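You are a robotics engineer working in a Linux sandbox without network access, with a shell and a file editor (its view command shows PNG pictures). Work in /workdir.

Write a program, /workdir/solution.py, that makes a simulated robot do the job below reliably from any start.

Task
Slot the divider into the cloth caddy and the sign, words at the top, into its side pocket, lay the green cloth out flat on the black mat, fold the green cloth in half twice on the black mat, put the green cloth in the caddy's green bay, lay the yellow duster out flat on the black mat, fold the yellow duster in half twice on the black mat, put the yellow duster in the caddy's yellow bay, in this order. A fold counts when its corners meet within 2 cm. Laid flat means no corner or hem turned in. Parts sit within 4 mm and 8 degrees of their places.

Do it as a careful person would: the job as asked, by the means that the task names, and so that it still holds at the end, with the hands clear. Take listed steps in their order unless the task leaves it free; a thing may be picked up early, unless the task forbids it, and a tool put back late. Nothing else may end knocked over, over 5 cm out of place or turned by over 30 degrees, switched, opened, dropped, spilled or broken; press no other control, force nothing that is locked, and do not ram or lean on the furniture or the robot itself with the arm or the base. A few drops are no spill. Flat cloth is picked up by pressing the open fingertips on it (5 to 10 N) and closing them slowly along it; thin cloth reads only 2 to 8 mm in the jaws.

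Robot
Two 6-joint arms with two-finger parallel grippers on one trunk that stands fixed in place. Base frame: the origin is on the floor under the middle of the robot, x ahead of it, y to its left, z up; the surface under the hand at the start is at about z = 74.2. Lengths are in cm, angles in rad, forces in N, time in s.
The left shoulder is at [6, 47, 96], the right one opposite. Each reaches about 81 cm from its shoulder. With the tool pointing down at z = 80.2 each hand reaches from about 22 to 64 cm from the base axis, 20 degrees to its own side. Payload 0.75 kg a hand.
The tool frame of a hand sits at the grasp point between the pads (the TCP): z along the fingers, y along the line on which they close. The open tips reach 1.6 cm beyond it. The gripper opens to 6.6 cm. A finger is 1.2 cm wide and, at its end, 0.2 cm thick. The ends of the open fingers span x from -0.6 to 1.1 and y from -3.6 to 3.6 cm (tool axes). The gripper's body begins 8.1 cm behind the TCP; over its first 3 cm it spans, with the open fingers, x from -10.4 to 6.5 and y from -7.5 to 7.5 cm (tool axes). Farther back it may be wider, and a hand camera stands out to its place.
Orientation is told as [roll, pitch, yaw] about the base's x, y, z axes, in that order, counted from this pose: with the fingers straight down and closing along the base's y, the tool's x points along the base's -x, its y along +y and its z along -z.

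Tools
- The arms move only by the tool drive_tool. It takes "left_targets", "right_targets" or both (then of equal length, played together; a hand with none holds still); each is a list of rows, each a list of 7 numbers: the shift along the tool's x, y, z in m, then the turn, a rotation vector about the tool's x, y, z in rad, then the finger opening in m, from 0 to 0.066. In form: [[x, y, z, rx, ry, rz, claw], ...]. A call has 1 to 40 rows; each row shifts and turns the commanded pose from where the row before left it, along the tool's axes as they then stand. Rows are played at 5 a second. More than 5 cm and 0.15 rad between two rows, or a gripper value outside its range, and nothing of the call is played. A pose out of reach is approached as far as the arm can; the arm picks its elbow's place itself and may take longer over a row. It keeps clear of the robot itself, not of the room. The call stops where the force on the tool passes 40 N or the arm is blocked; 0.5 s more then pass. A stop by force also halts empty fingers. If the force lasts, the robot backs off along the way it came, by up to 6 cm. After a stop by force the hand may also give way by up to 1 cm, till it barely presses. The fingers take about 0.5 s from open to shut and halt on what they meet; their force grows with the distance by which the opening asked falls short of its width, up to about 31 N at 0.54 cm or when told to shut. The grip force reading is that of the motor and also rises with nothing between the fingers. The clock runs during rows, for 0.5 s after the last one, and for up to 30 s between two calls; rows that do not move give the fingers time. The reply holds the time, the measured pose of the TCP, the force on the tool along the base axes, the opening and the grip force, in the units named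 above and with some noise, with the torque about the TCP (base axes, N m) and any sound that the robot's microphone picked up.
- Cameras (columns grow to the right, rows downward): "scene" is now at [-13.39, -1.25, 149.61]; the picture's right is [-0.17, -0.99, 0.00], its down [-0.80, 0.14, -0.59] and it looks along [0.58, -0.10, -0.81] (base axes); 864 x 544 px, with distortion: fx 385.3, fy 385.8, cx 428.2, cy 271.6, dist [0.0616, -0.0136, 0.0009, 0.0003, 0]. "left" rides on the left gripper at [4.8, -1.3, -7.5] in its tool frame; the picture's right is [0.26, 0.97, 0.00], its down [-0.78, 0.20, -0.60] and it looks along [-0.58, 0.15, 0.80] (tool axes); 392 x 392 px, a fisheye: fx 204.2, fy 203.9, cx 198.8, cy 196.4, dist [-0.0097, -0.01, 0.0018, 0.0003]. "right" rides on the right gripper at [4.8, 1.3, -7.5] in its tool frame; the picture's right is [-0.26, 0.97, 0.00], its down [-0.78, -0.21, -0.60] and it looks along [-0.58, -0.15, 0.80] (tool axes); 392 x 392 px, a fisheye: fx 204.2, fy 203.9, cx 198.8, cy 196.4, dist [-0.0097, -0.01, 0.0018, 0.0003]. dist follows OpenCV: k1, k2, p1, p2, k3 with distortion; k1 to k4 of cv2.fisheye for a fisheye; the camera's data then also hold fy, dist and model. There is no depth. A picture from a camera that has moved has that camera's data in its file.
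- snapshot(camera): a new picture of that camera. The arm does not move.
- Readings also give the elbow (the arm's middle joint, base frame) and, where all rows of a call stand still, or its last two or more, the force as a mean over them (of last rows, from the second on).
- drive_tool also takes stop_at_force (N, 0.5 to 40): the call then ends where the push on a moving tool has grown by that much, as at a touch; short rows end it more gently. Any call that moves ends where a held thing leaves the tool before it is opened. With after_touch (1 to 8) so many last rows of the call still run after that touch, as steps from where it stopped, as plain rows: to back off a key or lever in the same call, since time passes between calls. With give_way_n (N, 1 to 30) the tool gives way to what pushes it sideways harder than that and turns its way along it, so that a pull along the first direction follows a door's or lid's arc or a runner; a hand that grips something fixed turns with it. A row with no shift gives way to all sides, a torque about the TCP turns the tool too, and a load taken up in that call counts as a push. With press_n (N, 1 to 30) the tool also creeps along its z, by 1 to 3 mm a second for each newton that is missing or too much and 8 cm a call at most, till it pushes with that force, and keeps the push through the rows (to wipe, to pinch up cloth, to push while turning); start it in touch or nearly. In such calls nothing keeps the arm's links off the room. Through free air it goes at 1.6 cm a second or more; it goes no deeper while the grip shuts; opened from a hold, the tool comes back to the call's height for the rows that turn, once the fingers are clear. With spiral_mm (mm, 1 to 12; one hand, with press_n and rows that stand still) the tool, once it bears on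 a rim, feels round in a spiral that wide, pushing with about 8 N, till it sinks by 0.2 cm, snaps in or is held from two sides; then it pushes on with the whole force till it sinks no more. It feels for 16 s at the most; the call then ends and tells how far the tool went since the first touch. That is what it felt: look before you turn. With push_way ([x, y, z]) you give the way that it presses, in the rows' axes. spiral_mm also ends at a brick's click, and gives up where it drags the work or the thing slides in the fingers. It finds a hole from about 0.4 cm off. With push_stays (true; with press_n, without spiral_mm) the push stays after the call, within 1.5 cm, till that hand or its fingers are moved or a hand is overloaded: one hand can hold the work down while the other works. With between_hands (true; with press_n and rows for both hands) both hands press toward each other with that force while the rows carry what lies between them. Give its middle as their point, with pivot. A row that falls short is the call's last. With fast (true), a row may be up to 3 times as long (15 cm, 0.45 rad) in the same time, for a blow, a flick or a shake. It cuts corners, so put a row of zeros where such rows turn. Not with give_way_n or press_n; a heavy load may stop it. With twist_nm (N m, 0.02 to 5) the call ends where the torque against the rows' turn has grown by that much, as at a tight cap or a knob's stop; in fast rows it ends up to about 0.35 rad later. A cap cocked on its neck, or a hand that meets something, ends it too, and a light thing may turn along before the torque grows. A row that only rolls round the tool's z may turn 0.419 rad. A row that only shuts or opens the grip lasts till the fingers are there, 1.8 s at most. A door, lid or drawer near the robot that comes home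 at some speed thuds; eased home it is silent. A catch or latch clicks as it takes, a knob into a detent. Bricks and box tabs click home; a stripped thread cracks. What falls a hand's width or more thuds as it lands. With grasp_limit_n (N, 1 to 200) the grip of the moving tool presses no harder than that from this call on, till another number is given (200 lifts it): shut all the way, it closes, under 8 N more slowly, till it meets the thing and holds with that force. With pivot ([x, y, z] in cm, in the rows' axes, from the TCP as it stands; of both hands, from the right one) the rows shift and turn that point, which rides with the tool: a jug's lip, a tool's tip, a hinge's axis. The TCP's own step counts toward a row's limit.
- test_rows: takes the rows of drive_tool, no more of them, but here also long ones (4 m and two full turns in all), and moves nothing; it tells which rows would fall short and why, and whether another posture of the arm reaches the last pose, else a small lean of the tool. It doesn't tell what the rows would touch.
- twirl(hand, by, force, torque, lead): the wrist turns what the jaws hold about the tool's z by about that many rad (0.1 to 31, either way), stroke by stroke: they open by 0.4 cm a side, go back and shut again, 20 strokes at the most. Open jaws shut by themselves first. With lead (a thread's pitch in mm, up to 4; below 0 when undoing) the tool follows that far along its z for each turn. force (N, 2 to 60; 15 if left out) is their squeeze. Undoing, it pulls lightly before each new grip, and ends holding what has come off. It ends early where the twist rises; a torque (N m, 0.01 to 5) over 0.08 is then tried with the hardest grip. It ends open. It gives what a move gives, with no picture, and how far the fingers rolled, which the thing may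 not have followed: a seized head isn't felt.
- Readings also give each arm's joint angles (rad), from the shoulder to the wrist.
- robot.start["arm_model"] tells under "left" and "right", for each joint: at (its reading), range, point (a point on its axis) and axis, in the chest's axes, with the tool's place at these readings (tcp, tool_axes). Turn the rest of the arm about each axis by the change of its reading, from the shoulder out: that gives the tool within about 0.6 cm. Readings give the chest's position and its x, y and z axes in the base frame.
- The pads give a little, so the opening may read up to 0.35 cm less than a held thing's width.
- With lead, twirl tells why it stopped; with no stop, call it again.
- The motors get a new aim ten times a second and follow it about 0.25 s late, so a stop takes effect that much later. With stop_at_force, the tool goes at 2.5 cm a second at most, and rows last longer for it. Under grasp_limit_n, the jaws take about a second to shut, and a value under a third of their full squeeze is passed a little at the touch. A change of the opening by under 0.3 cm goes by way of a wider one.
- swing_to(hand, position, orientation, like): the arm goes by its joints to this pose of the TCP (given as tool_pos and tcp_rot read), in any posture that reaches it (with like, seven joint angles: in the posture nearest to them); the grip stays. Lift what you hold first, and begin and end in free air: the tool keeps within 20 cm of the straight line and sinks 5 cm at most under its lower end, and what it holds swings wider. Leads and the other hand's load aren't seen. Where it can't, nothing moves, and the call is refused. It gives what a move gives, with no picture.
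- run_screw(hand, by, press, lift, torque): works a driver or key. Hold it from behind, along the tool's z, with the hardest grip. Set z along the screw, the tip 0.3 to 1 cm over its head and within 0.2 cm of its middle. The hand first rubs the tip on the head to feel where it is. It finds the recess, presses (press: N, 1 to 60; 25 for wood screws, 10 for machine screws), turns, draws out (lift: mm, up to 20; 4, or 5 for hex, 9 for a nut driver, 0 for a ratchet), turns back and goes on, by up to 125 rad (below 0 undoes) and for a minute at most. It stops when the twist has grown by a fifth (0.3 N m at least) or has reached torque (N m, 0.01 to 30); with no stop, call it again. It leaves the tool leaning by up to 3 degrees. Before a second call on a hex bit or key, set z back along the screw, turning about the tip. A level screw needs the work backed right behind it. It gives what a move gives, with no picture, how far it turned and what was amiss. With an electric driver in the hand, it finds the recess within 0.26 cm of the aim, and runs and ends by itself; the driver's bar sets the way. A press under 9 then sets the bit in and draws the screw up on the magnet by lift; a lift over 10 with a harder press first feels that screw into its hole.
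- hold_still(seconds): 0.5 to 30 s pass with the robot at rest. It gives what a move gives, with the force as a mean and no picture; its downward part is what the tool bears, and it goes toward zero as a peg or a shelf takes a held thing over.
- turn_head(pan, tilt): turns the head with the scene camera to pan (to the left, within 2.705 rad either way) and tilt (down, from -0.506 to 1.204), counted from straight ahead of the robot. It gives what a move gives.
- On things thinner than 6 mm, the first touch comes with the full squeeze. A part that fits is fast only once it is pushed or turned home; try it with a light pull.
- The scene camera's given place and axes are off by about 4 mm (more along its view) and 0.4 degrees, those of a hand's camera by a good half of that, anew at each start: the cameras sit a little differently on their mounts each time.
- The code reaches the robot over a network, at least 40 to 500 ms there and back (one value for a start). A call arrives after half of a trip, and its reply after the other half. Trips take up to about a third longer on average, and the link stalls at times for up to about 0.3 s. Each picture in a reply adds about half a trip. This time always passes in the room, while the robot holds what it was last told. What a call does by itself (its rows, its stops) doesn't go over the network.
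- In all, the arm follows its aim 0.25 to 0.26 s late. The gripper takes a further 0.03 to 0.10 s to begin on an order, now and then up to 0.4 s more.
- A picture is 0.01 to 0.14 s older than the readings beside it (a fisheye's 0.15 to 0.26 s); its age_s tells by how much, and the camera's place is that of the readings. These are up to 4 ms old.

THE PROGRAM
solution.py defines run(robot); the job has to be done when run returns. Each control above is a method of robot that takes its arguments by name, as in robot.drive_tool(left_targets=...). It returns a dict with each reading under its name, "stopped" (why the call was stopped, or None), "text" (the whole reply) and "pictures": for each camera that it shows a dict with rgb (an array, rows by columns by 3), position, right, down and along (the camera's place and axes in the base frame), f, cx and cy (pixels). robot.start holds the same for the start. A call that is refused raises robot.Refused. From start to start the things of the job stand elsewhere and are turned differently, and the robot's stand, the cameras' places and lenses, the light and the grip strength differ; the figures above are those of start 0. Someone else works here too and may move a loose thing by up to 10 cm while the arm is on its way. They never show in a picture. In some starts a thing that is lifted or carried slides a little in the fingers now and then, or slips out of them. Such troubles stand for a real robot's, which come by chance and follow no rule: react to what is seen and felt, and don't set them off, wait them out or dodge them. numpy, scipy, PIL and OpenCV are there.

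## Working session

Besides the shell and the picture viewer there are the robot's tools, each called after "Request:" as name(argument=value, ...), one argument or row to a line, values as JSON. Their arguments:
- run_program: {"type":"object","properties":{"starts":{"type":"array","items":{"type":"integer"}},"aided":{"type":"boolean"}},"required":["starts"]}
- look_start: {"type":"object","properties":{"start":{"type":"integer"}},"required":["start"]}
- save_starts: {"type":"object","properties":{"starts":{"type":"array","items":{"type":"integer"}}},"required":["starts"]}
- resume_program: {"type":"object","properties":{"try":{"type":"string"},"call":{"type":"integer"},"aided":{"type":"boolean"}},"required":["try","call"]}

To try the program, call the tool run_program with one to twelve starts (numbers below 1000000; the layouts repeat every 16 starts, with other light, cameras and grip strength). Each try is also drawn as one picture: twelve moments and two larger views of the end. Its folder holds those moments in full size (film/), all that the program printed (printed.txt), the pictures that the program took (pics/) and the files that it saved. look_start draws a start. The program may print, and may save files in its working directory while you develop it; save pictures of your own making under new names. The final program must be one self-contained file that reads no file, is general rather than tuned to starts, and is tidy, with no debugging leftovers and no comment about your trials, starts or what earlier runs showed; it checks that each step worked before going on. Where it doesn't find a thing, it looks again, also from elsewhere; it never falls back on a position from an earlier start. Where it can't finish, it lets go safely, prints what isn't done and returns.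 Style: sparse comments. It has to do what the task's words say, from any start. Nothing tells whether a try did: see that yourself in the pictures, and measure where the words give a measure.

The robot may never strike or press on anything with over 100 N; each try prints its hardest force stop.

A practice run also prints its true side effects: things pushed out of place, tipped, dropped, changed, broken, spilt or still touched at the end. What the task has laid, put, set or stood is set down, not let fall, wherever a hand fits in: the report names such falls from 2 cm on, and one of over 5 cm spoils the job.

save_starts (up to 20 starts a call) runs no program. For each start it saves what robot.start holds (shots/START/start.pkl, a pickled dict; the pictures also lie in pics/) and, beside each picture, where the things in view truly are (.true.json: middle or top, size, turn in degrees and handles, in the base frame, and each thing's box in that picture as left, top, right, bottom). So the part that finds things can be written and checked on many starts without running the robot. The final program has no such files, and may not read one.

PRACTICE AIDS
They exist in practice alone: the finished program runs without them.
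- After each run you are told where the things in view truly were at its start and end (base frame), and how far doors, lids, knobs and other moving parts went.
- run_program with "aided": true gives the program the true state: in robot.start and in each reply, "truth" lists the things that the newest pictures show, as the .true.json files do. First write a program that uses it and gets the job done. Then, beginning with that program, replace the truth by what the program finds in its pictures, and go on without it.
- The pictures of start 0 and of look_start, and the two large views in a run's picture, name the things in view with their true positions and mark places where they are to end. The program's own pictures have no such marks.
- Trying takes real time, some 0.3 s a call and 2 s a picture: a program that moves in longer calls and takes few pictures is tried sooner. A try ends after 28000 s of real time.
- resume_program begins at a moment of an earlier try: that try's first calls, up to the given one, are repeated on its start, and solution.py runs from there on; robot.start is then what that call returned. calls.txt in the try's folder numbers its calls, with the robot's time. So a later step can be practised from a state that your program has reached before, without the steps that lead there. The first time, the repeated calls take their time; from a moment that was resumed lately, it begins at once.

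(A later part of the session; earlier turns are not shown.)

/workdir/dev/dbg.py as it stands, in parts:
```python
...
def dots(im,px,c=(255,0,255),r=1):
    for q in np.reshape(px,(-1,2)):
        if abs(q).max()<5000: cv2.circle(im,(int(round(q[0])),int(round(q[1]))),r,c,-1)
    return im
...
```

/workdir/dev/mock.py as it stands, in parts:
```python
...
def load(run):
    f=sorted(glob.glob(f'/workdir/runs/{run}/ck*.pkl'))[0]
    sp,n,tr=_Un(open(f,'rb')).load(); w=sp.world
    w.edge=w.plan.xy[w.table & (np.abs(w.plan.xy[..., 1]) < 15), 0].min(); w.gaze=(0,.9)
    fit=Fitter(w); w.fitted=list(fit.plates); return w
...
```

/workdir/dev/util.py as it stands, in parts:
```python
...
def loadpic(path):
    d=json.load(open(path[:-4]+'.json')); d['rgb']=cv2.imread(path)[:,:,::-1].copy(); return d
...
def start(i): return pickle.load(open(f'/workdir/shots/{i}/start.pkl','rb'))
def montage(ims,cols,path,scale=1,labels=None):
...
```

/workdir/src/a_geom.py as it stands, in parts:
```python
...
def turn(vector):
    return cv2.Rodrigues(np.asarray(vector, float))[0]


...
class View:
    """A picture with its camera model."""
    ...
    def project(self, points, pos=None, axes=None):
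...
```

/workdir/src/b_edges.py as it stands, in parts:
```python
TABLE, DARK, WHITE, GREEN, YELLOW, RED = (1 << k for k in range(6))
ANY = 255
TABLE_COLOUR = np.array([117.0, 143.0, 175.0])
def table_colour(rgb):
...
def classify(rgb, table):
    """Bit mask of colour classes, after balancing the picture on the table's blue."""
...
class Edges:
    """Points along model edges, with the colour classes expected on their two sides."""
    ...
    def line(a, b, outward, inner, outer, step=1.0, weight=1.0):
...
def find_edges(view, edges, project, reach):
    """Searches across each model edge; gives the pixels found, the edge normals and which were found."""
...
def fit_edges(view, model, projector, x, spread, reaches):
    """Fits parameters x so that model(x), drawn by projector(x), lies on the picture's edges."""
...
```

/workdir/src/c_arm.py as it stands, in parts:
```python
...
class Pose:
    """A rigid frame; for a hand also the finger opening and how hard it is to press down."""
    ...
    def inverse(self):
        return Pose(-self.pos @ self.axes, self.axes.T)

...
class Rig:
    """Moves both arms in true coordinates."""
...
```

```bash
cd /workdir; cat src/b_edges.py; ls shots | tr '\n' ' '; ls shots/0 shots/0/pics; cat dev/util.py
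```

```text
TABLE, DARK, WHITE, GREEN, YELLOW, RED = (1 << k for k in range(6))
ANY = 255
TABLE_COLOUR = np.array([117.0, 143.0, 175.0])


def table_colour(rgb):
    r, g, b = np.moveaxis(cv2.blur(rgb, (5, 5))[::3, ::3].astype(float) + 1, -1, 0)
    blue, share = np.log(b / r), (g - r) / np.maximum(b - r, 1)
    likely = (blue > 0.2) & (blue < 0.8) & (share > 0.25) & (share < 0.75) & (g > 75) & (b < 252)
    if likely.sum() < 400:
        return None
    likely &= blue > np.percentile(blue[likely], 85) - 0.12
    return np.array([np.median(c[likely]) for c in (r, g, b)])


def classify(rgb, table):
    """Bit mask of colour classes, after balancing the picture on the table's blue."""
    smooth = cv2.GaussianBlur(rgb.astype(np.float32), (0, 0), 0.6) * (TABLE_COLOUR / table).astype(np.float32)
    r, g, b = np.moveaxis(np.log(smooth + 6), -1, 0)
    light = smooth.mean(-1)
    green = (g - r > 0.2) & (g - b > 0.13)
    yellow = (r - b > 0.42) & (g - b > 0.33) & (r - g > -0.06) & (r - g < 0.42) & (light > 30)
    red = (np.minimum(r - g, r - b) > np.where(light > 105, 0.24, 0.5)) & (light > 25) & ~yellow
    blue = (b - r > 0.22) & (b > g) & (light > 70)
    plain = ~(green | yellow | red | blue)
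    out = np.zeros(light.shape, np.uint8)
    for bit, where in ((TABLE, blue), (GREEN, green), (YELLOW, yellow), (RED, red),
                       (DARK, plain & (light <= 100)), (WHITE, plain & (light > 100))):
        out[where] = bit
    return out


class Edges:
    """Points along model edges, with the colour classes expected on their two sides."""

    FIELDS = ("points", "along", "outward", "inner", "outer", "weight")

    def __init__(self, *parts):
        for field in self.FIELDS:
            setattr(self, field, np.concatenate([getattr(p, field) for p in parts]) if parts else None)

    @staticmethod
    def line(a, b, outward, inner, outer, step=1.0, weight=1.0):
        a, b = np.asarray(a, float), np.asarray(b, float)
        n = max(2, int(norm(b - a) / step))
        e = Edges()
        e.points = a + np.linspace(0, 1, n + 2)[1:-1, None] * (b - a)
        e.along, e.outward = np.tile(unit(b - a), (n, 1)), np.tile(unit(outward), (n, 1))
        e.inner, e.outer, e.weight = np.full(n, inner, np.uint8), np.full(n, outer, np.uint8), np.full(n, weight)
        return e

    @staticmethod
    def rectangle(centre, size, inner, outer, step=1.0, weight=1.0):
        half = np.array([size[0], size[1], 0]) / 2
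        parts = []
        for axis in (0, 1):
            side, out = np.eye(3)[1 - axis] * half, np.eye(3)[axis]
            for sign in (-1, 1):
                middle = np.asarray(centre) + sign * out * half
                parts.append(Edges.line(middle - side, middle + side, sign * out, inner, outer, step, weight))
        return Edges(*parts)

    @staticmethod
    def silhouette(centre, size, eye, inner, outer, step=1.0, weight=1.0, foot=1.0):
        """Outline of a box as seen from eye; foot weighs its bottom edges."""
        half, parts, e = np.asarray(size) / 2, [], np.eye(3)
        eye = np.asarray(eye) - centre
        for i, j, k in ((0, 1, 2), (0, 2, 1), (1, 2, 0)):
            for si in (-1, 1):
                for sj in (-1, 1):
                    if (si * eye[i] > half[i]) != (sj * eye[j] > half[j]):
                        middle = centre + si * half[i] * e[i] + sj * half[j] * e[j]
                        parts.append(Edges.line(middle - half[k] * e[k], middle + half[k] * e[k], middle - centre, inner,
                                                outer, step, weight * (foot if j == 2 and sj < 0 else 1.0)))
        return Edges(*parts)

    def moved(self, pos, axes):
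        e = Edges(self)
        e.points, e.along, e.outward = self.points @ axes.T + pos, self.along @ axes.T, self.outward @ axes.T
        return e


def find_edges(view, edges, project, reach):
    """Searches across each model edge; gives the pixels found, the edge normals and which were found."""
    pixels = project(edges.points)
    along = unit(project(edges.points + 0.05 * edges.along) - pixels)
    normal = np.stack([-along[:, 1], along[:, 0]], 1)
    normal *= np.where(((project(edges.points + 0.05 * edges.outward) - pixels) * normal).sum(1) < 0, -1, 1)[:, None]
    offsets = np.arange(-reach - 3, reach + 4)
    grid = (pixels[:, None] + offsets[:, None] * normal[:, None]).astype(np.float32)
    classes = cv2.remap(view.classes, grid, None, cv2.INTER_NEAREST, borderMode=cv2.BORDER_CONSTANT)
    inner, outer = (classes & edges.inner[:, None]) > 0, (classes & edges.outer[:, None]) > 0
    n = 2 * reach + 1
    score = sum(inner[:, k:k + n].astype(float) for k in (0, 1, 2)) + sum(outer[:, k:k + n] for k in (4, 5, 6))
    score = np.where(inner[:, 1:1 + n] & outer[:, 5:5 + n], score, 0) - np.abs(offsets[3:-3]) / (reach + 1.0)
    rough = pixels + offsets[3:-3][score.argmax(1)][:, None] * normal
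    fine = np.arange(-2.5, 2.6, 0.5)
    colour = view.rgb.astype(np.float32)
    for _ in range(2):
        grid = rough[:, None] + fine[:, None] * normal[:, None]
        profile = sum(sample(colour, grid + k * along[:, None]) for k in (-1, 0, 1)) / 3
        a, b = profile[:, :2].mean(1), profile[:, -2:].mean(1)
        contrast = np.maximum(((a - b) ** 2).sum(1), 1e-6)
        share = np.clip(((profile - b[:, None]) * (a - b)[:, None]).sum(2) / contrast[:, None], 0, 1)
        rough = rough + ((share - 0.5).sum(1) * 0.5)[:, None] * normal
    return rough, normal, (score.max(1) >= 4) & (contrast > 25 ** 2)


def fit_edges(view, model, projector, x, spread, reaches):
    """Fits parameters x so that model(x), drawn by projector(x), lies on the picture's edges."""
    x, prior, spread = np.array(x, float), np.array(x, float), np.asarray(spread, float)
    for reach in reaches:
        edges = model(x)
        pixels, normal, found = find_edges(view, edges, projector(x), reach)
        points, pixels, normal, weight = edges.points[found], pixels[found], normal[found], edges.weight[found]
        if len(points) < 6:
            return x, 0, np.diag(spread ** 2)

        def misfit(p):
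            return ((projector(p)(points) - pixels) * normal).sum(1)

        for scale in np.maximum(reach * np.array([0.6, 0.35, 0.2, 0.15]), 0.5):
            r = misfit(x)
            jac = np.stack([(misfit(x + 1e-4 * d) - r) / 1e-4 for d in np.eye(len(x))], 1)
            w = weight / (1 + (r / scale) ** 2) ** 2 / (2.0 + 2 * scale) ** 2
            information = jac.T @ (jac * w[:, None]) + np.diag(spread ** -2)
            x = x - np.linalg.solve(information, jac.T @ (w * r) + (x - prior) / spread ** 2)
    return x, int((np.abs(misfit(x)) < 1.2).sum()), np.linalg.inv(information)
0 1 10 11 12 13 14 15 2 3 4 5 6 7 8 9 shots/0:
pics
start.pkl

shots/0/pics:
000_left.json
000_left.png
000_left.true.json
000_right.json
000_right.png
000_right.true.json
000_scene.json
000_scene.png
000_scene.true.json
import sys, pickle, json, glob, os
import numpy as np, cv2
np.set_printoptions(precision=2, suppress=True, linewidth=170)
def loadpic(path):
    d=json.load(open(path[:-4]+'.json')); d['rgb']=cv2.imread(path)[:,:,::-1].copy(); return d
def truth(i):
    return {t['name']:t for t in json.load(open(f'/workdir/shots/{i}/pics/000_scene.true.json'))['things']}
def start(i): return pickle.load(open(f'/workdir/shots/{i}/start.pkl','rb'))
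def montage(ims,cols,path,scale=1,labels=None):
    ims=[cv2.resize(np.ascontiguousarray(i),None,fx=scale,fy=scale,interpolation=cv2.INTER_CUBIC if scale>1 else cv2.INTER_AREA) for i in ims]
    ims=[np.dstack([i]*3) if i.ndim==2 else i for i in ims]
    h=max(i.shape[0] for i in ims); w=max(i.shape[1] for i in ims)
    rows=(len(ims)+cols-1)//cols
    out=np.zeros((rows*h,cols*w,3),np.uint8)
    for k,i in enumerate(ims):
        y,x=k//cols*h,k%cols*w
        out[y:y+i.shape[0],x:x+i.shape[1]]=i
        if labels: cv2.putText(out,str(labels[k]),(x+3,y+14),0,0.5,(255,0,255),1)
    cv2.imwrite(path,out[:,:,::-1])
```

```bash
cd /workdir; cat src/e_plates.py
```

```text
class Plate:
    """A rigid slab; its frame is centred, with x along its width, y through it and z up."""

    def __init__(self, name, size, colour, seat, mouth, holds, bite):
        self.name, self.size, self.colour = name, np.array(size), colour
        self.seat, self.mouth, self.holds, self.bite = seat, mouth, holds, bite
        self.corners = np.array([[x, y, z] for x in (-1, 1) for y in (-1, 1) for z in (-1, 1)]) * self.size / 2
        self.pose = None

    def edges(self, pose, eye, step=0.4):
        return Edges.silhouette(np.zeros(3), self.size, pose.inverse() @ eye, self.colour, ANY ^ self.colour, step)

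    def distance(self, points, pose=None):
        return box_distance(points, self.pose if pose is None else pose, self.size)

    def outline(self, view, pose):
        mask = np.zeros(view.classes.shape, np.uint8)
        pixels = view.project(pose @ self.edges(pose, view.pos, 0.6).points)
        cv2.fillConvexPoly(mask, cv2.convexHull(np.round(np.clip(pixels, -2000, 2000) * 8).astype(np.int32)), 1, shift=3)
        return mask > 0

    def refine(self, view, pose, freedom, spread, reaches):
        """Fits the outline with the pose free to move by the twists in freedom."""
        def placed(x):
            return pose.twisted(x @ freedom)

        x, fitted, _ = fit_edges(view, lambda x: self.edges(placed(x), view.pos),
                                 lambda x: lambda p: view.project(placed(x) @ p), np.zeros(len(spread)), spread, reaches)
        return placed(x), fitted

    def match(self, view, pose, mask, known):
        drawn = self.outline(view, pose) & known
        return (drawn & mask).sum() / max((drawn | mask).sum(), 1)


def holding_at(pose, held):
    """Tool pose that puts a held thing at pose."""
    return (pose @ held.inverse()).opened(0.0)


ON_TABLE = np.eye(6)[[0, 1, 5]]
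STANDING, ON_SIDE, LYING = np.eye(3), turn([0, np.pi / 2, 0]), turn([np.pi / 2, 0, 0])


class Fitter:
    """Puts the divider and the sign in their places."""

    def __init__(self, world):
        self.world, self.rig = world, world.rig
        self.divider = Plate("divider", (17.8, 1.2, 5.0), RED, level((0, 0), 2.7, np.pi / 2), 3.8, (-3.2, -4.2, -5.2), 0.7)
        self.sign = Plate("sign", (5.0, 1.2, 7.0), WHITE, level((0, -10.32), 3.7, 0.0), 2.8, (0.0, -0.8), 0.2)
        self.plates = (self.divider, self.sign)

    def find(self, plate, view):
        """The plate at rest on the table, or None."""
        world = self.world
        mask = view.classes == plate.colour
        if plate.colour == WHITE:
            tray = world.caddy @ Pose([0, -1, 1.8])
            mask &= ~Plate("caddy", np.add(TRAY_SIZE, (1.5, 3.5, 0.5)), WHITE, None, 0, (), 0).outline(view, tray)
            mask = morph(morph(mask, cv2.MORPH_OPEN, 1), cv2.MORPH_CLOSE, 2)
        hiding = RED | GREEN | YELLOW if plate.colour == WHITE else WHITE | GREEN | YELLOW
        best = 0.55, None
        for blob in blobs(mask, 40):
            middle = view.on_plane(np.argwhere(blob)[:, ::-1].mean(0), SURFACE + 2.5)
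            if world.plan.value(world.table, middle) < 0.5 or blob.sum() > 150 * (view.focal[0] / norm(middle - view.pos)) ** 2:
                continue
            if plate.colour == RED:
                blob = mask & (ndi.distance_transform_edt(~blob) < 7 * view.focal[0] / norm(middle - view.pos))
            known = blob | ((view.classes > 0) & ((view.classes & hiding) == 0))
            pixels = np.argwhere(blob)[:, ::-1]
            for rest in (STANDING, LYING, ON_SIDE)[:3 if plate is self.sign else 2]:
                z = SURFACE + np.abs(rest[2] @ plate.size) / 2
                spots = view.on_plane(pixels[::max(1, len(pixels) // 300)], z)
                centre = cv2.minAreaRect(spots[:, :2].astype(np.float32))[0]
                guesses = [Pose(at(centre, z), turn(UP * yaw) @ rest) for yaw in np.arange(0, np.pi, np.pi / 18)]
                if plate.pose is not None and abs(abs(plate.pose.axes[2] @ rest[2]) - 1) < 0.01:
                    guesses.append(plate.pose)
                guesses.sort(key=lambda g: -plate.match(view, g, blob, known))
                for guess in guesses[:3]:
                    pose, _ = plate.refine(view, guess, ON_TABLE, [3, 3, 0.3], (12, 6, 3, 2))
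                    score = plate.match(view, pose, blob, known) + 0.03 * (rest is STANDING)
                    if score > best[0]:
                        best = score, pose
        return best[1]

    def look(self):
        view = self.world.overview()
        self.world.track_caddy(view)
        for plate in self.plates:
            plate.pose = self.seated(plate, view) or self.find(plate, view)
        self.cloths = self.world.plan.classes(view, SURFACE + 1) & (GREEN | YELLOW) > 0
        self.cloths &= ~self.world.plan.fill(rectangle(self.world.caddy, TRAY_SIZE, 2))

    def seated(self, plate, view):
        """The plate's pose if it stands at or just above its seat."""
        seat = self.world.caddy @ plate.seat
        for rise in (0.0, 1.5, 3.0):
            pose, _ = plate.refine(view, seat.raised(rise), np.eye(6), [0.15, 0.15, 2, 0.1, 0.1, 0.02], (5, 3, 2))
            drawn = view.classes[plate.outline(view, pose)]
            drawn = drawn[drawn > 0]
            if len(drawn) > 40 and pose.pos[2] > seat.pos[2] - 0.6 and (drawn == TABLE).mean() < 0.12 and (
                    drawn == plate.colour).mean() > (0.5 if plate is self.sign else 0.75):
                return pose
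        return None

    def clearance(self, arm, pose, plate):
        points = pose @ arm.body(pose.grip)
        gaps = [other.distance(points) for other in self.plates if other is not plate and other.pose is not None]
        return min(gaps + [self.world.caddy_gap(points)])

    def grasps(self, arm, plate, pose):
        """Ways of taking a standing plate by its top edge, the best first."""
        found = []
        top = pose.pos[2] + np.abs(pose.axes[2] @ plate.size) / 2
        for yaw in angle_of(left_of(pose.axes[:, 1])) + np.array([0, np.pi]):
            outward = np.sign(left_of(heading(yaw)) @ heading(arm.bearing(pose.pos)))
            for hold, lean, cant in product(plate.holds, np.arange(0, 0.65, 0.1), (0, 0.1, 0.2, 0.3, 0.4)):
                axes = hand_axes(yaw, lean, cant * outward)
                grasp = Pose(at(pose.pos[:2] + hold * heading(yaw), top - plate.bite), axes, 3.6)
                if arm.reaches(grasp, slack=0.4) and arm.reaches(grasp.raised(5), slack=0.1):
                    gap = min(self.clearance(arm, grasp.raised(z), plate) for z in (0, 2, 4))
                    if gap > 0.3 and (arm is self.rig.left or self.seat_for(plate, self.gripped(grasp, pose))):
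                        cost = lean + 3 * cant + 0.15 * abs(hold) + 0.3 * abs(arm.roll(grasp)) + max(1.5 - gap, 0)
                        found.append((cost, grasp))
        return [grasp for _, grasp in sorted(found, key=lambda f: f[0])]

    @staticmethod
    def gripped(tool, pose):
        """The plate's pose in the hand once the pads have squared it up."""
        held = tool.inverse() @ pose
        square = turn(np.cross(held.axes[:, 1], [0, np.sign(held.axes[1, 1]), 0]))
        return Pose(square @ held.pos * [1, 0, 1], square @ held.axes)

    @staticmethod
    def faced(arm, held, pose, rise):
        """Pose, or pose with the other face to the front, if the hand can lower the plate there; else None."""
        options = []
        for half in (0, np.pi):
            turned = pose @ level((0, 0), 0.0, half)
            tool = turned @ held.inverse()
            if arm.reaches(tool, tool.raised(rise), slack=0.5):
                options.append((abs(arm.roll(tool)), turned))
        return min(options, key=lambda o: o[0])[1] if options else None

    def seat_for(self, plate, held):
        return self.faced(self.rig.right, held, self.world.caddy @ plate.seat, plate.mouth + 3)

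    def approach(self, arm, pose):
        here = arm.goal
        height = max(pose.pos[2], SURFACE + 14)
        path = [pose]
        if norm((here.pos - pose.pos)[:2]) > 4:
            over = pose.raised(height - pose.pos[2])
            while not arm.reaches(over) and norm(over.pos - pose.pos) < 20:
                over = over.shifted(unit(at(arm.shoulder - pose.pos, 0.0)))
            path = [here.raised(max(height - here.pos[2], 0))] * int(here.pos[2] < height - 1) + [over, pose]
        self.rig.move({arm: path})

    def pick(self, arm, plate):
        """Takes the plate and lifts it a little; gives its pose in the hand, or None."""
        rig = self.rig
        for _ in range(3):
            grasps = self.grasps(arm, plate, plate.pose)
            if not grasps:
                return None
            self.approach(arm, grasps[0].raised(5))
            rig.settle(arm)
            view = self.world.close_up(arm)
            expected, plate.pose = plate.pose, self.seated(plate, view) or self.find(plate, view)
            if plate.pose is None or abs(plate.pose.axes[2, 1]) > 0.5:
                return None
            if norm(plate.pose.pos - expected.pos) < 1.0 and abs(plate.pose.axes[:, 1] @ expected.axes[:, 1]) > 0.99:
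                break
        grasps = self.grasps(arm, plate, plate.pose)
        if not grasps:
            return None
        grasp = grasps[0].twisted(view.tool.twist_to(arm.pose))
        rig.move({arm: [grasp.raised(4), grasp]}, 8)
        rig.settle(arm, within=0.15)
        rig.grip({arm: 1.9})
        rig.grip({arm: 0.0}, 4, rest=2)
        if not self.holding(arm):
            rig.grip({arm: 3.6})
            rig.move({arm: arm.goal.raised(5)})
            return None
        held = self.gripped(arm.pose, plate.pose)
        rig.move({arm: arm.goal.raised(1.5)}, 6)
        return self.in_hand(arm, plate, held)[0]

    def holding(self, arm):
        return 0.6 < arm.width < 1.6

    def in_hand(self, arm, plate, held):
        """The plate's pose in the hand as the hand's camera shows it, and that picture."""
        if not self.holding(arm):
            return None, None
        view = self.world.close_up(arm, learn=False)
        if plate.colour == RED:
            view.classes = view.unmasked
        freedom = np.kron(np.eye(2), view.tool.axes.T)
        pose = view.tool @ held
        freedom[3:, :3] = np.cross(view.tool.axes.T, pose.pos - view.tool.pos)
        fits = [plate.refine(view, pose, freedom, [1.5, 0.3, 1.5, 0.03, 0.3, 0.03], reaches)
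                for reaches in ((6, 3, 2, 2), (24, 16, 8, 4, 2, 2))]
        pose = fits[int(fits[1][1] > fits[0][1] + 3)][0]
        return view.tool.inverse() @ pose, view

    def carry(self, arm, plate, held, target):
        """Lifts the plate over what is in its way and brings it above target."""
        here = arm.goal
        bottom = lambda tool: (tool @ held @ plate.corners)[:, 2].min()
        height = SURFACE + (8.2 if plate is self.divider else 6.5)
        up = here.raised(max(height - bottom(here), 0))
        while not arm.reaches(up) and norm(up.pos - here.pos) < 14:
            up = up.shifted(0.5 * unit(at(arm.shoulder - here.pos, 0.0)))
        return self.rig.move({arm: [up, target.raised(max(height - bottom(target), 0)), target]}, (10, 15, 8))

    def insert(self, plate, held):
        """Gives the plate's pose in the hand if it is still there."""
        rig, arm, world = self.rig, self.rig.right, self.world
        seat, depth = self.seat_for(plate, held), plate.mouth - TRAY_FLOOR
        if seat is None:
            return held
        in_caddy, aside = world.caddy.inverse() @ seat, Pose([0, -5 * (plate is self.sign), depth + 2.2])
        self.carry(arm, plate, held, holding_at(world.caddy @ aside @ in_caddy, held))
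        for attempt in range(4):
            before = world.caddy
            world.track_caddy(world.overview())
            if world.caddy is not before:
                P('   caddy moved',before.twist_to(world.caddy))
                rig.move({arm: holding_at(world.caddy @ aside @ in_caddy, held)}, 8)
            seat, (held, view) = world.caddy @ in_caddy, self.in_hand(arm, plate, held)
            if held is None or not arm.reaches(*(holding_at(seat.raised(z), held) for z in (0, depth + 1.6))):
                return held
            target = holding_at(seat, held).twisted(view.tool.twist_to(arm.pose))
            rig.move({arm: [target.raised(depth + 1.6), target.raised(depth + 0.7)]}, (6, 3))
            rig.settle(arm, within=0.08, angle=0.007, rounds=6, weights=(1, 1, 0.2))
            if not self.holding(arm):
                return None
            P('   miss',arm.pose.twist_to(target.raised(depth+.7))*[1,1,1,57,57,57],view.fitted)
            rig.move({arm: target.raised(depth - 1.2)}, 2.5, stop_at_force=7)
            P('   down',arm.pose.twist_to(target)*[1,1,1,57,57,57],depth,bool(rig.reply['stopped']),arm.force)
            if attempt > 1 and arm.pose.pos[2] - target.pos[2] > depth - 0.7:
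                rig.press({arm: [arm.aim] * 4}, 5, spiral_mm=3)
            if attempt < 2 or 0.15 < arm.pose.pos[2] - target.pos[2] < depth - 0.7:
                rig.press({arm: [arm.aim] * 14}, 7)
                P('   press',arm.pose.twist_to(target)*[1,1,1,57,57,57],arm.force)
            held, view = self.in_hand(arm, plate, held)
            if held is None:
                return None
            P('   SEAT',(view.tool @ held).twist_to(seat)*[1,1,1,57,57,57],view.fitted)
            if self.misplaced(plate, view.tool @ held, seat) < 0.8:
                rig.grip({arm: 2.4}, 4)
                rig.move({arm: arm.goal.raised(7)}, 10)
                return None
            rise = target.pos[2] + depth + 2.2 - arm.goal.pos[2]
            rig.move({arm: [arm.goal.raised(rise), holding_at(world.caddy @ aside @ in_caddy, held)]}, 6)
        return self.in_hand(arm, plate, held)[0]

    @staticmethod
    def misplaced(plate, pose, seat):
        """How far the worst corner of the plate stands above its place."""
        return (pose @ plate.corners)[:, 2].max() - (seat @ plate.corners)[:, 2].max()

    def stand_on_mat(self, arm, plate, held):
        """Stands the plate where the right hand can take it."""
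        rig, world = self.rig, self.world
        free, places = world.plan.distance(self.cloths), []
        for x, y, yaw in product(np.arange(-13, 8, 2.5), np.arange(-9, 10, 3.0), np.radians([70, 90, 110])):
            place = self.faced(arm, held, world.mat @ level((x, y), plate.size[2] / 2, yaw), 6)
            if place is not None:
                line = place @ np.outer(np.linspace(-0.5, 0.5, 9), [plate.size[0], 0, 0])
                gaps = [p.distance(line) for p in self.plates if p is not plate and p.pose is not None]
                gap = min(gaps + [world.plan.value(free, line).min(),
                                  2 * self.clearance(arm, holding_at(place, held).opened(3.6), plate)])
                if gap > 2:
                    places.append((norm(place.pos - rig.right.shoulder) + 2 * max(6 - gap, 0), place))
        places = [place for _, place in sorted(places, key=lambda p: p[0])]
        place = next((p for p in places if self.grasps(rig.right, plate, p)), places[0] if places else plate.pose)
        self.carry(arm, plate, held, holding_at(place.raised(2), held))
        held = self.in_hand(arm, plate, held)[0]
        if held is not None:
            self.set_down(arm, holding_at(place, held))

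    def set_down(self, arm, tool):
        rig = self.rig
        rig.move({arm: tool.raised(1.2)}, 6)
        rig.settle(arm)
        rig.move({arm: tool.raised(-0.7)}, 2.5, stop_at_force=6)
        rig.grip({arm: 3.2}, 3)
        rig.move({arm: arm.goal.raised(5)}, 8)

    def place(self, plate):
        rig = self.rig
        for _ in range(6):
            self.look()
            P(plate.name, None if plate.pose is None else (plate.pose.pos, np.degrees(plate.pose.yaw), plate.pose.axes[2]))
            if plate.pose is None:
                continue
            seat = self.world.caddy @ plate.seat
            if norm(plate.pose.pos - seat.pos) < 0.5 and self.misplaced(plate, plate.pose, seat) < 0.8:
                self.world.fitted.append(plate)
                return
            arm = rig.right if self.grasps(rig.right, plate, plate.pose) else rig.left
            held = self.pick(arm, plate)
            if held is not None and arm is rig.right:
                held = self.insert(plate, held)
            if held is not None:
                self.stand_on_mat(arm, plate, held)
            rig.park()
        raise Trouble(f"the {plate.name} is not in its place")
```

```bash
cd /workdir; cat > dev/t_f.py <<'E'
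exec(open('/workdir/dev/mock.py').read())
ims=[]
for i in range(4):
  s=start(i); rig=Rig(type('R',(),{'start':s}))
  for a in rig.arms:
    v=View(s['pictures'][a.name]); im=cv2.resize(v.rgb,None,fx=2.3,fy=2.3,interpolation=cv2.INTER_CUBIC)
    for side in (-1,1):
        for x in (-0.6,0,0.6,1.1):
            for z in (1.6,0,-2): dots(im,(v.project(a.read@[x,side*a.width/2,z])+0.5)*2.3-0.5,r=1)
    ims.append(im[380:760])
montage(ims,2,'/workdir/v/a.png')
E
python dev/t_f.py
```

```text
(no output)
```

View /workdir/v/a.png

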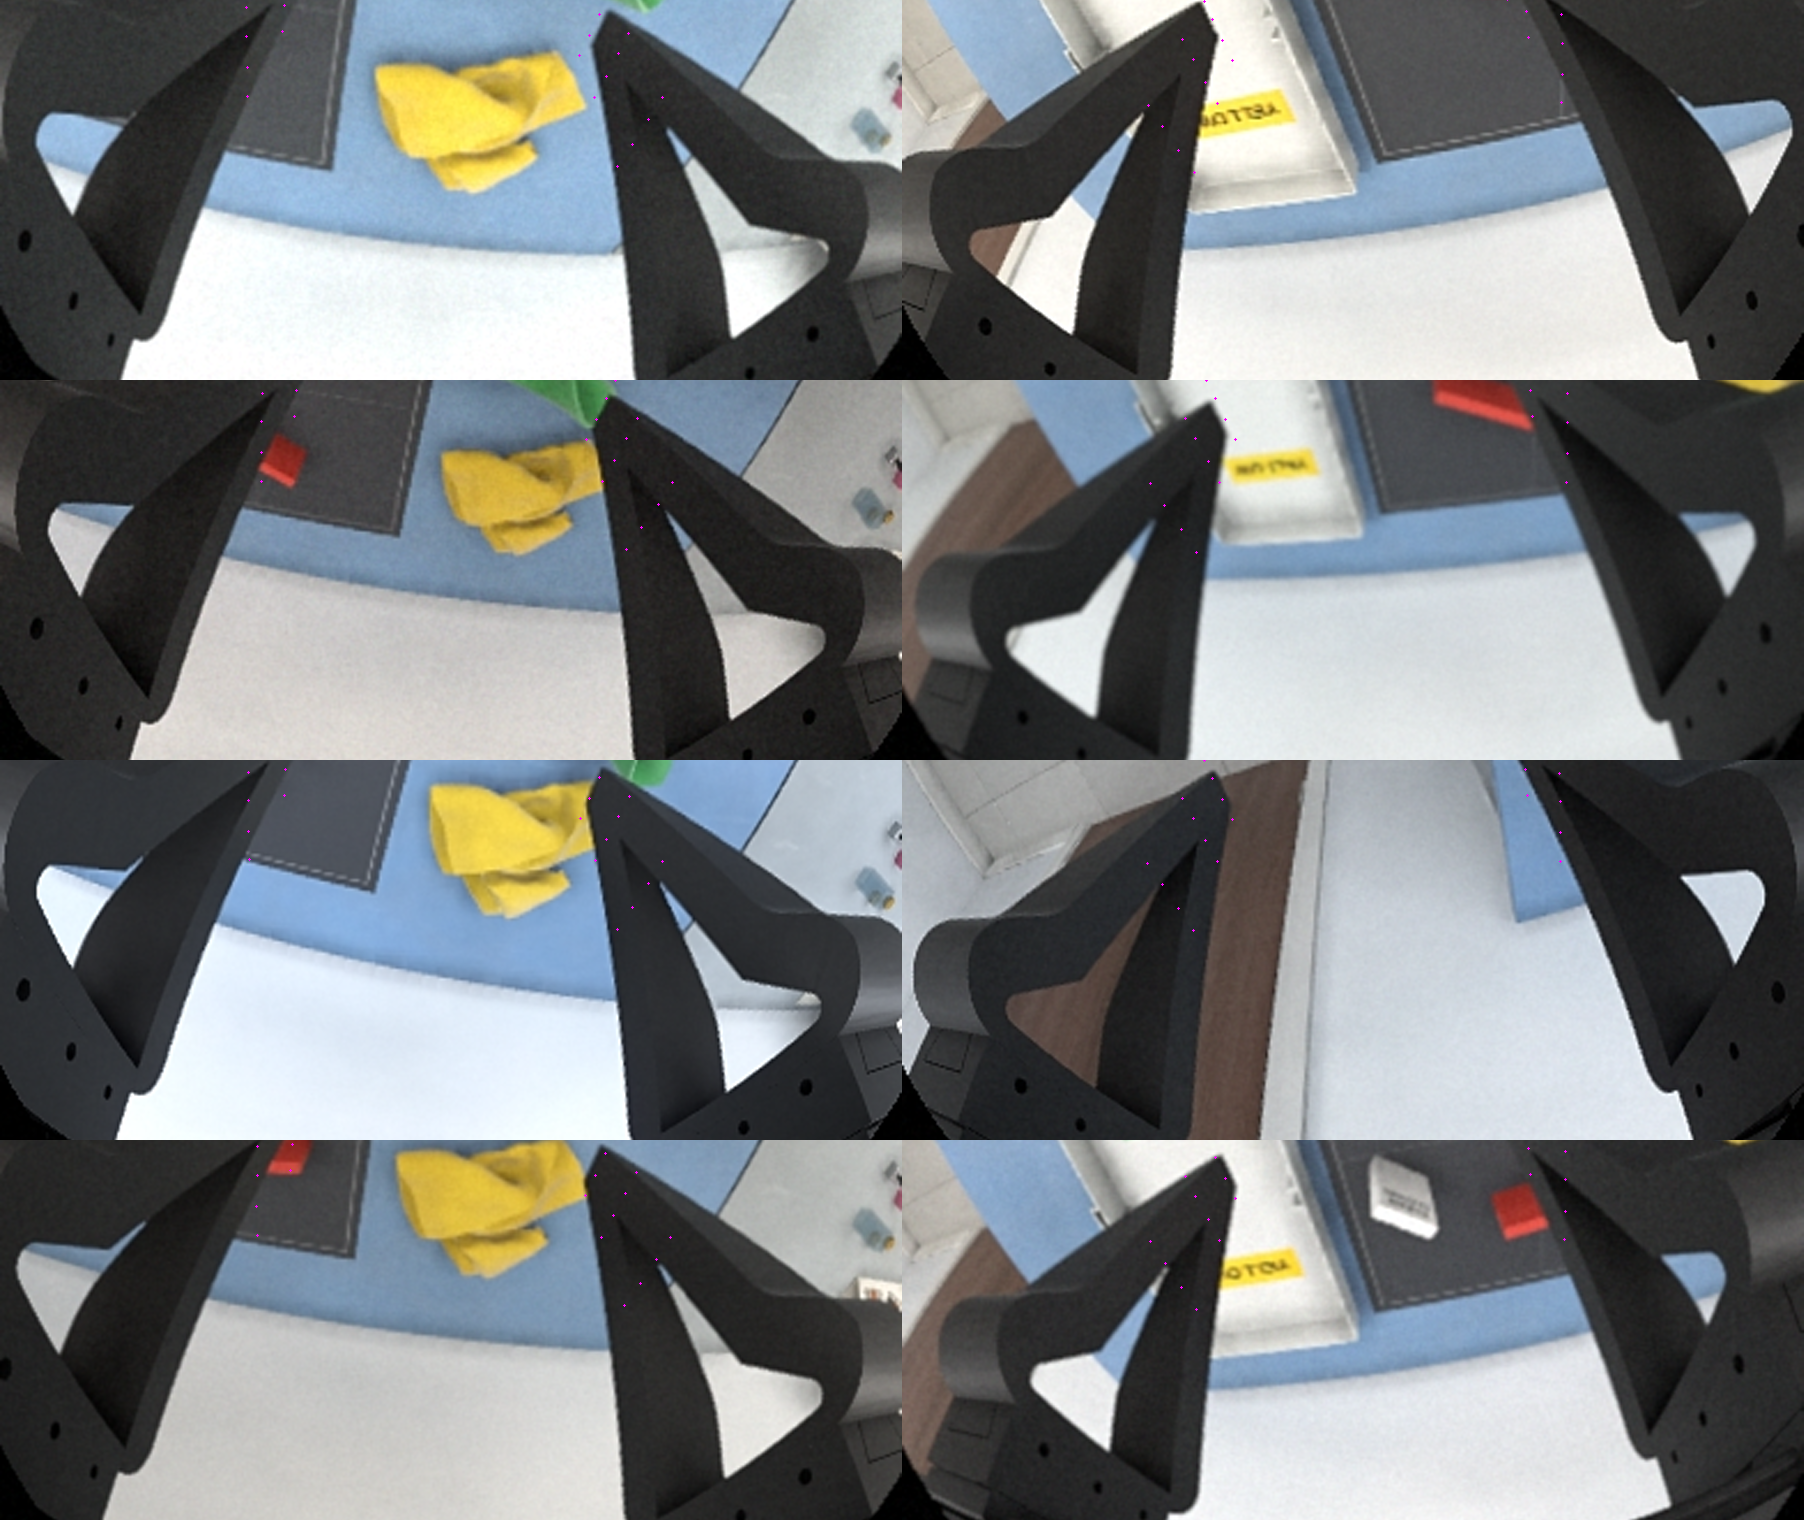

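```bash
cd /workdir; cat > dev/t_f2.py <<'E'
exec(open('/workdir/dev/mock.py').read())
data=[]
for i in range(16):
  s=start(i); rig=Rig(type('R',(),{'start':s}))
  for a in rig.arms:
    v=View(s['pictures'][a.name]); c=table_colour(v.rgb); v.classes=classify(v.rgb,TABLE_COLOUR if c is None else c)
    mount=a.read.inverse()@Pose(v.pos,v.axes); data.append((v,mount,a.width))
def model(m,width):
    parts=[]
    for side in (-1,1):
        def pt(x,y,z): return [x,side*(width/2+y),z]
        parts+=[Edges.line(pt(m[0],0,1.3),pt(m[1],0,-3.0),[-1,-side,0],DARK,ANY^DARK,0.15),
                Edges.line(pt(-0.4,0,m[2]),pt(0.4,0,m[2]),[0,0,1],DARK,ANY^DARK,0.08),
                Edges.line(pt(0.5,m[3],1.3),pt(1.0,m[4],-1.5),[0,side,0.5],DARK,ANY^DARK,0.15)]
    return Edges(*parts)
def proj(v,mount,x):
    return lambda p: v.project(p,mount.pos+x[:3],turn(x[3:])@mount.axes)
m=np.array([-0.6,-1.3,1.6,0.3,1.9]); X_=np.zeros((len(data),6)); SP=np.array([0.2]*3+[0.004]*3)
for it,reach in enumerate((14,10,6,4,3,2,2)):
    obs=[]
    for k,(v,mount,wd) in enumerate(data):
        px,n,f=find_edges(v,model(m,wd),proj(v,mount,X_[k]),reach); obs.append((px,n,f))
    n0=len(obs[0][0])
    def res(p):
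        out=[]
        for k,(v,mount,wd) in enumerate(data):
            e=model(p[:5],wd); px,n,f=obs[k]; x=p[5+6*k:11+6*k]
            if len(e.points)!=len(px): e.points=np.resize(e.points,(len(px),3))
            out+= [(((proj(v,mount,x)(e.points)-px)*n).sum(1)*f)/2, x/SP*0.3]
        return np.concatenate(out)
    r=least_squares(res,np.r_[m,X_.ravel()],loss='soft_l1',f_scale=0.3,max_nfev=5,x_scale=np.r_[[.1]*5,np.tile(SP,len(data))])
    m=r.x[:5]; X_=r.x[5:].reshape(-1,6); print(it,m,np.round(np.mean([o[2].sum() for o in obs])),np.median(abs(r.fun[r.fun!=0]))*2)
print(X_[0::2].mean(0),X_[1::2].mean(0),X_.std(0)*[1,1,1,100,100,100]); print(X_[:8,:3])
ims=[]
for k in range(6):
    v,mount,wd=data[k]; im=cv2.resize(v.rgb,None,fx=2.3,fy=2.3,interpolation=cv2.INTER_CUBIC)
    dots(im,(proj(v,mount,X_[k])(model(m,wd).points)+.5)*2.3-.5,r=1); ims.append(im[330:680])
montage(ims,2,'/workdir/v/a.png')
E
time python dev/t_f2.py
```

```text
0 [-0.54 -1.37  1.52  0.6   2.22] 79.0 1.0582982951546143
1 [-0.48 -1.31  1.51  0.59  2.21] 79.0 0.4529681087835137
2 [-0.44 -1.3   1.47  0.61  2.16] 78.0 0.24981103222834264
3 [-0.43 -1.29  1.46  0.61  2.14] 77.0 0.2286486930476842
4 [-0.44 -1.3   1.46  0.61  2.14] 76.0 0.21583432667410096
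5 [-0.5  -1.36  1.46  0.4   1.89] 76.0 0.14982582408419473
6 [-0.57 -1.41  1.51  0.18  1.69] 76.0 0.13195941748407164
[-0.4   0.16 -0.05  0.   -0.    0.  ] [-0.43 -0.13 -0.06 -0.01 -0.   -0.  ] [0.17 0.2  0.21 0.74 0.17 0.49]
[[-0.47  0.06  0.25]
 [-0.72 -0.14  0.08]
 [-0.38  0.26  0.26]
 [-0.19 -0.03 -0.08]
 [-0.51  0.17  0.1 ]
 [-0.35 -0.3  -0.09]
 [-0.48  0.42  0.17]
 [-0.03 -0.02 -0.41]]
real	0m32.450s
user	0m36.608s
sys	0m0.133s
```

View /workdir/v/a.png

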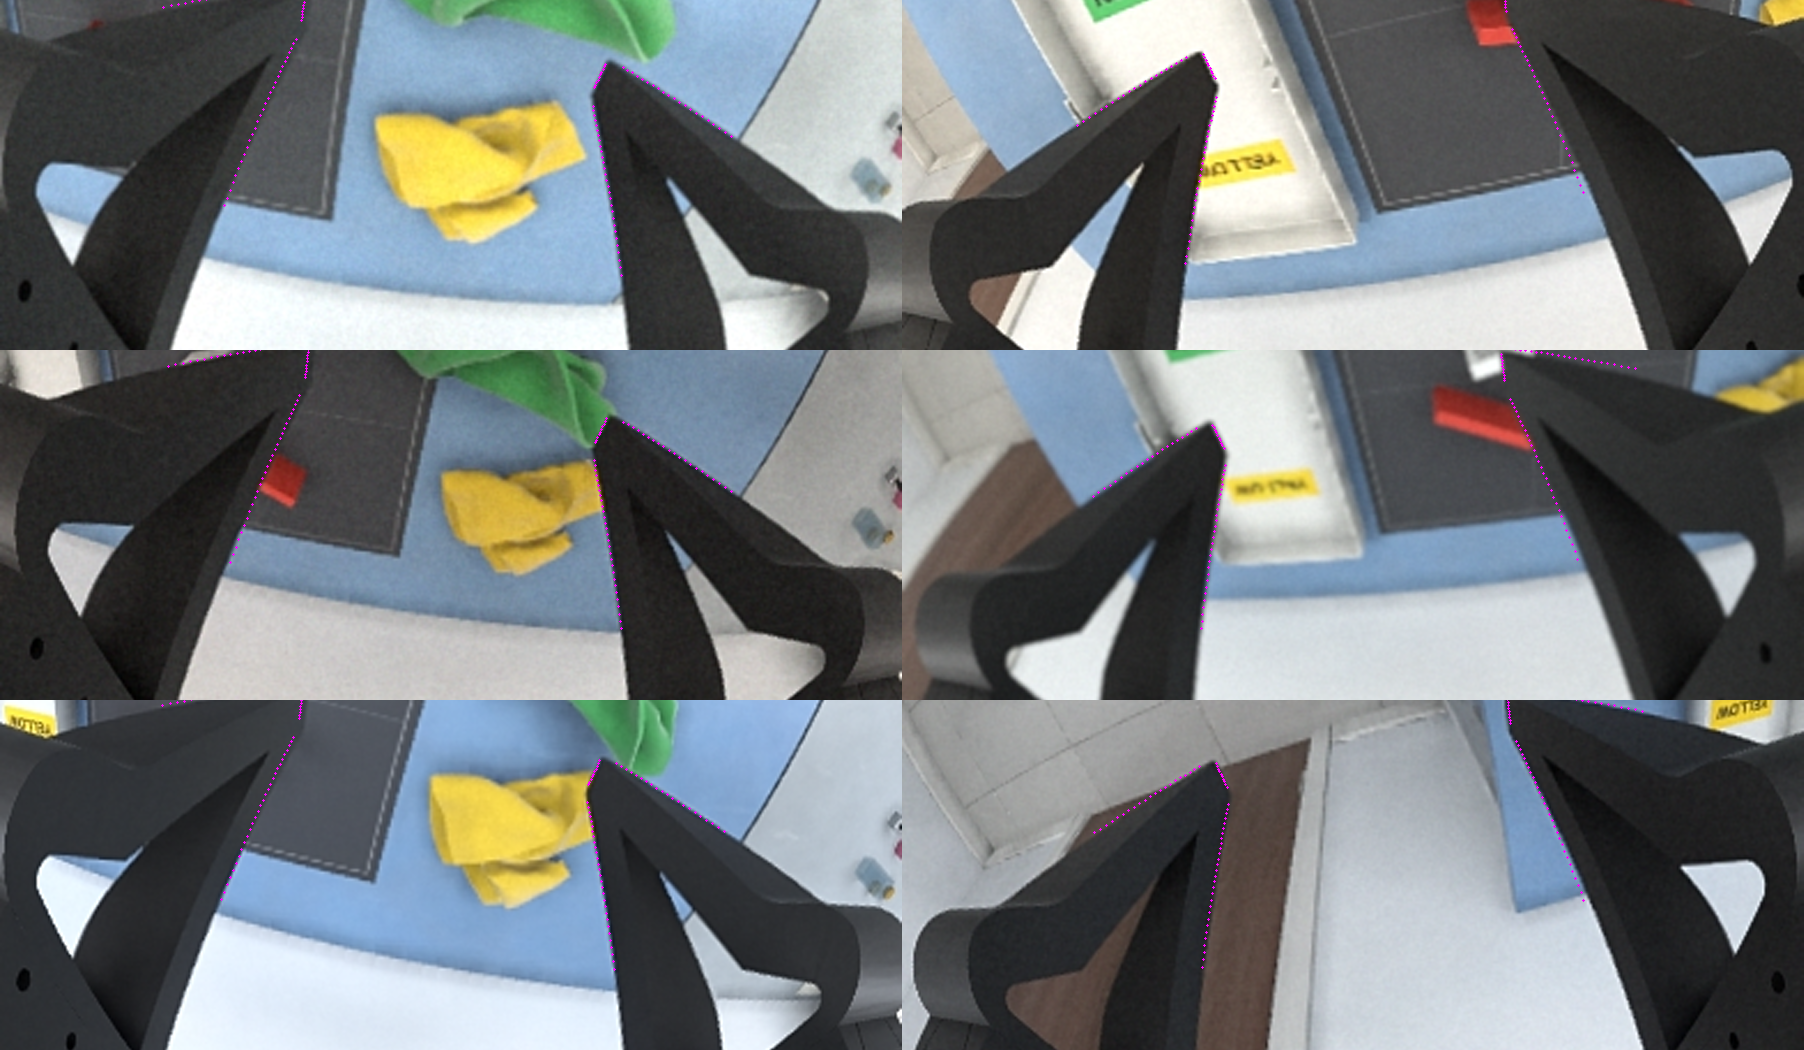

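```bash
cd /workdir; ls runs/036_start68/pics | sed -n '1,6p;100,110p'; sed -n '180,192p' runs/036_start68/calls.txt | cut -c1-260; ls runs/036_start68 | grep aim | tr '\n' ' '; python -c "
import json;print(json.load(open('runs/036_start68/pics/'+sorted(__import__('os').listdir('runs/036_start68/pics'))[100].replace('.png','.json').replace('.true',''))).keys())"
```

```text
000_left.json
000_left.png
000_right.json
000_right.png
000_scene.json
000_scene.png
216_left.png
217_right.json
217_right.png
223_scene.json
223_scene.png
227_scene.json
227_scene.png
230_scene.json
230_scene.png
233_left.json
233_left.png
180 291.3 s drive_tool
181 294.4 s drive_tool
182 295.6 s drive_tool
183 298.7 s drive_tool
184 298.8 s snapshot
185 302.5 s drive_tool
186 302.6 s snapshot
187 302.8 s snapshot
188 304.2 s drive_tool
189 305.3 s drive_tool
190 306.5 s drive_tool
191 310.0 s drive_tool
192 311.0 s drive_tool
d086_08_aim.png d095_10_aim.png d113_12_aim.png d114_13_aim.png d148_16_aim.png d149_17_aim.png d186_20_aim.png d187_21_aim.png d203_25_aim.png d204_26_aim.png d224_32_aim.png dict_keys(['position', 'right', 'down', 'along', 'f', 'cx', 'cy', 'fy', 'dist', 'model', 'age_s'])
```

```bash
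cd /workdir; cat > dev/t_f2.py <<'E'
exec(open('/workdir/dev/mock.py').read())
s=start(0); rig=Rig(type('R',(),{'start':s})); M={a.name:a.read.inverse()@Pose(*(lambda v:(v.pos,v.axes))(View(s['pictures'][a.name]))) for a in rig.arms}
data=[]
for r in sorted(glob.glob('/workdir/runs/03[2346]_*')):
    fs=sorted(glob.glob(r+'/d*nip1.png'))
    if not fs: continue
    n=int(os.path.basename(fs[0])[1:4]); aims=[int(os.path.basename(f)[1:4]) for f in sorted(glob.glob(r+'/d*aim.png'))]; aims=[a for a in aims if a<n][-2:]
    for a in aims:
        for f in glob.glob(f'{r}/pics/{a:03d}_*.png'):
            v=View(loadpic(f)); c=table_colour(v.rgb); v.classes=classify(v.rgb,TABLE_COLOUR if c is None else c); data.append((v,M[f.split('_')[-1][:-4]],4.0))
print(len(data))
def model(m,width):
    parts=[]
    for side in (-1,1):
        def pt(x,y,z): return [x,side*(width/2+y),z]
        parts+=[Edges.line(pt(m[0],m[2],1.3),pt(m[1],m[2],-2.5),[-1,-side,0],DARK,ANY^DARK,0.15),
                Edges.line(pt(-0.4,m[2],m[3]),pt(0.4,m[2],m[3]),[0,0,1],DARK,ANY^DARK,0.08)]
    return Edges(*parts)
def proj(v,mount,x):
    return lambda p: v.project(p,mount.pos+x[:3],turn(x[3:])@mount.axes)
m=np.array([-0.6,-1.3,0,1.6]); SP=np.array([0.25]*3+[0.004]*3)
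for it in range(5):
    Xs=[];F=[]
    for v,mount,wd in data:
        x,n,c=fit_edges(v,lambda x:model(m,wd),lambda x:proj(v,mount,x),np.zeros(6),SP,(12,7,4,2,2)); Xs.append(x);F.append(n)
    Xs=np.array(Xs); print(m,Xs[0::2].mean(0),Xs[1::2].mean(0),Xs.std(0),F[:14],np.sqrt(np.diag(c/12)))
    obs=[find_edges(v,model(m,wd),proj(v,mount,x),2) for (v,mount,wd),x in zip(data,Xs)]
    Xc=Xs-Xs.mean(0)*[1,0,1,0,1,0]
    def res(p): return np.concatenate([((proj(v,mount,x)(np.resize(model(p,wd).points,(len(o[0]),3)))-o[0])*o[1]).sum(1)*o[2] for (v,mount,wd),x,o in zip(data,Xc,obs)])
    m=least_squares(res,m,loss='soft_l1').x
ims=[]
for k in range(8):
    v,mount,wd=data[k]; im=cv2.resize(v.rgb,None,fx=2.3,fy=2.3,interpolation=cv2.INTER_CUBIC)
    dots(im,(proj(v,mount,Xs[k])(model(m,wd).points)+.5)*2.3-.5,r=1); ims.append(im[330:680,200:700])
montage(ims,4,'/workdir/v/a.png',0.9)
E
time python dev/t_f2.py
```

```text
Traceback (most recent call last):
  File "/workdir/dev/t_f2.py", line 10, in <module>
    v=View(loadpic(f)); c=table_colour(v.rgb); v.classes=classify(v.rgb,TABLE_COLOUR if c is None else c); data.append((v,M[f.split('_')[-1][:-4]],4.0))
                                                                                                                          ~^^^^^^^^^^^^^^^^^^^^^^^
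KeyError: 'scene'

real	0m0.476s
user	0m0.589s
sys	0m0.070s
```

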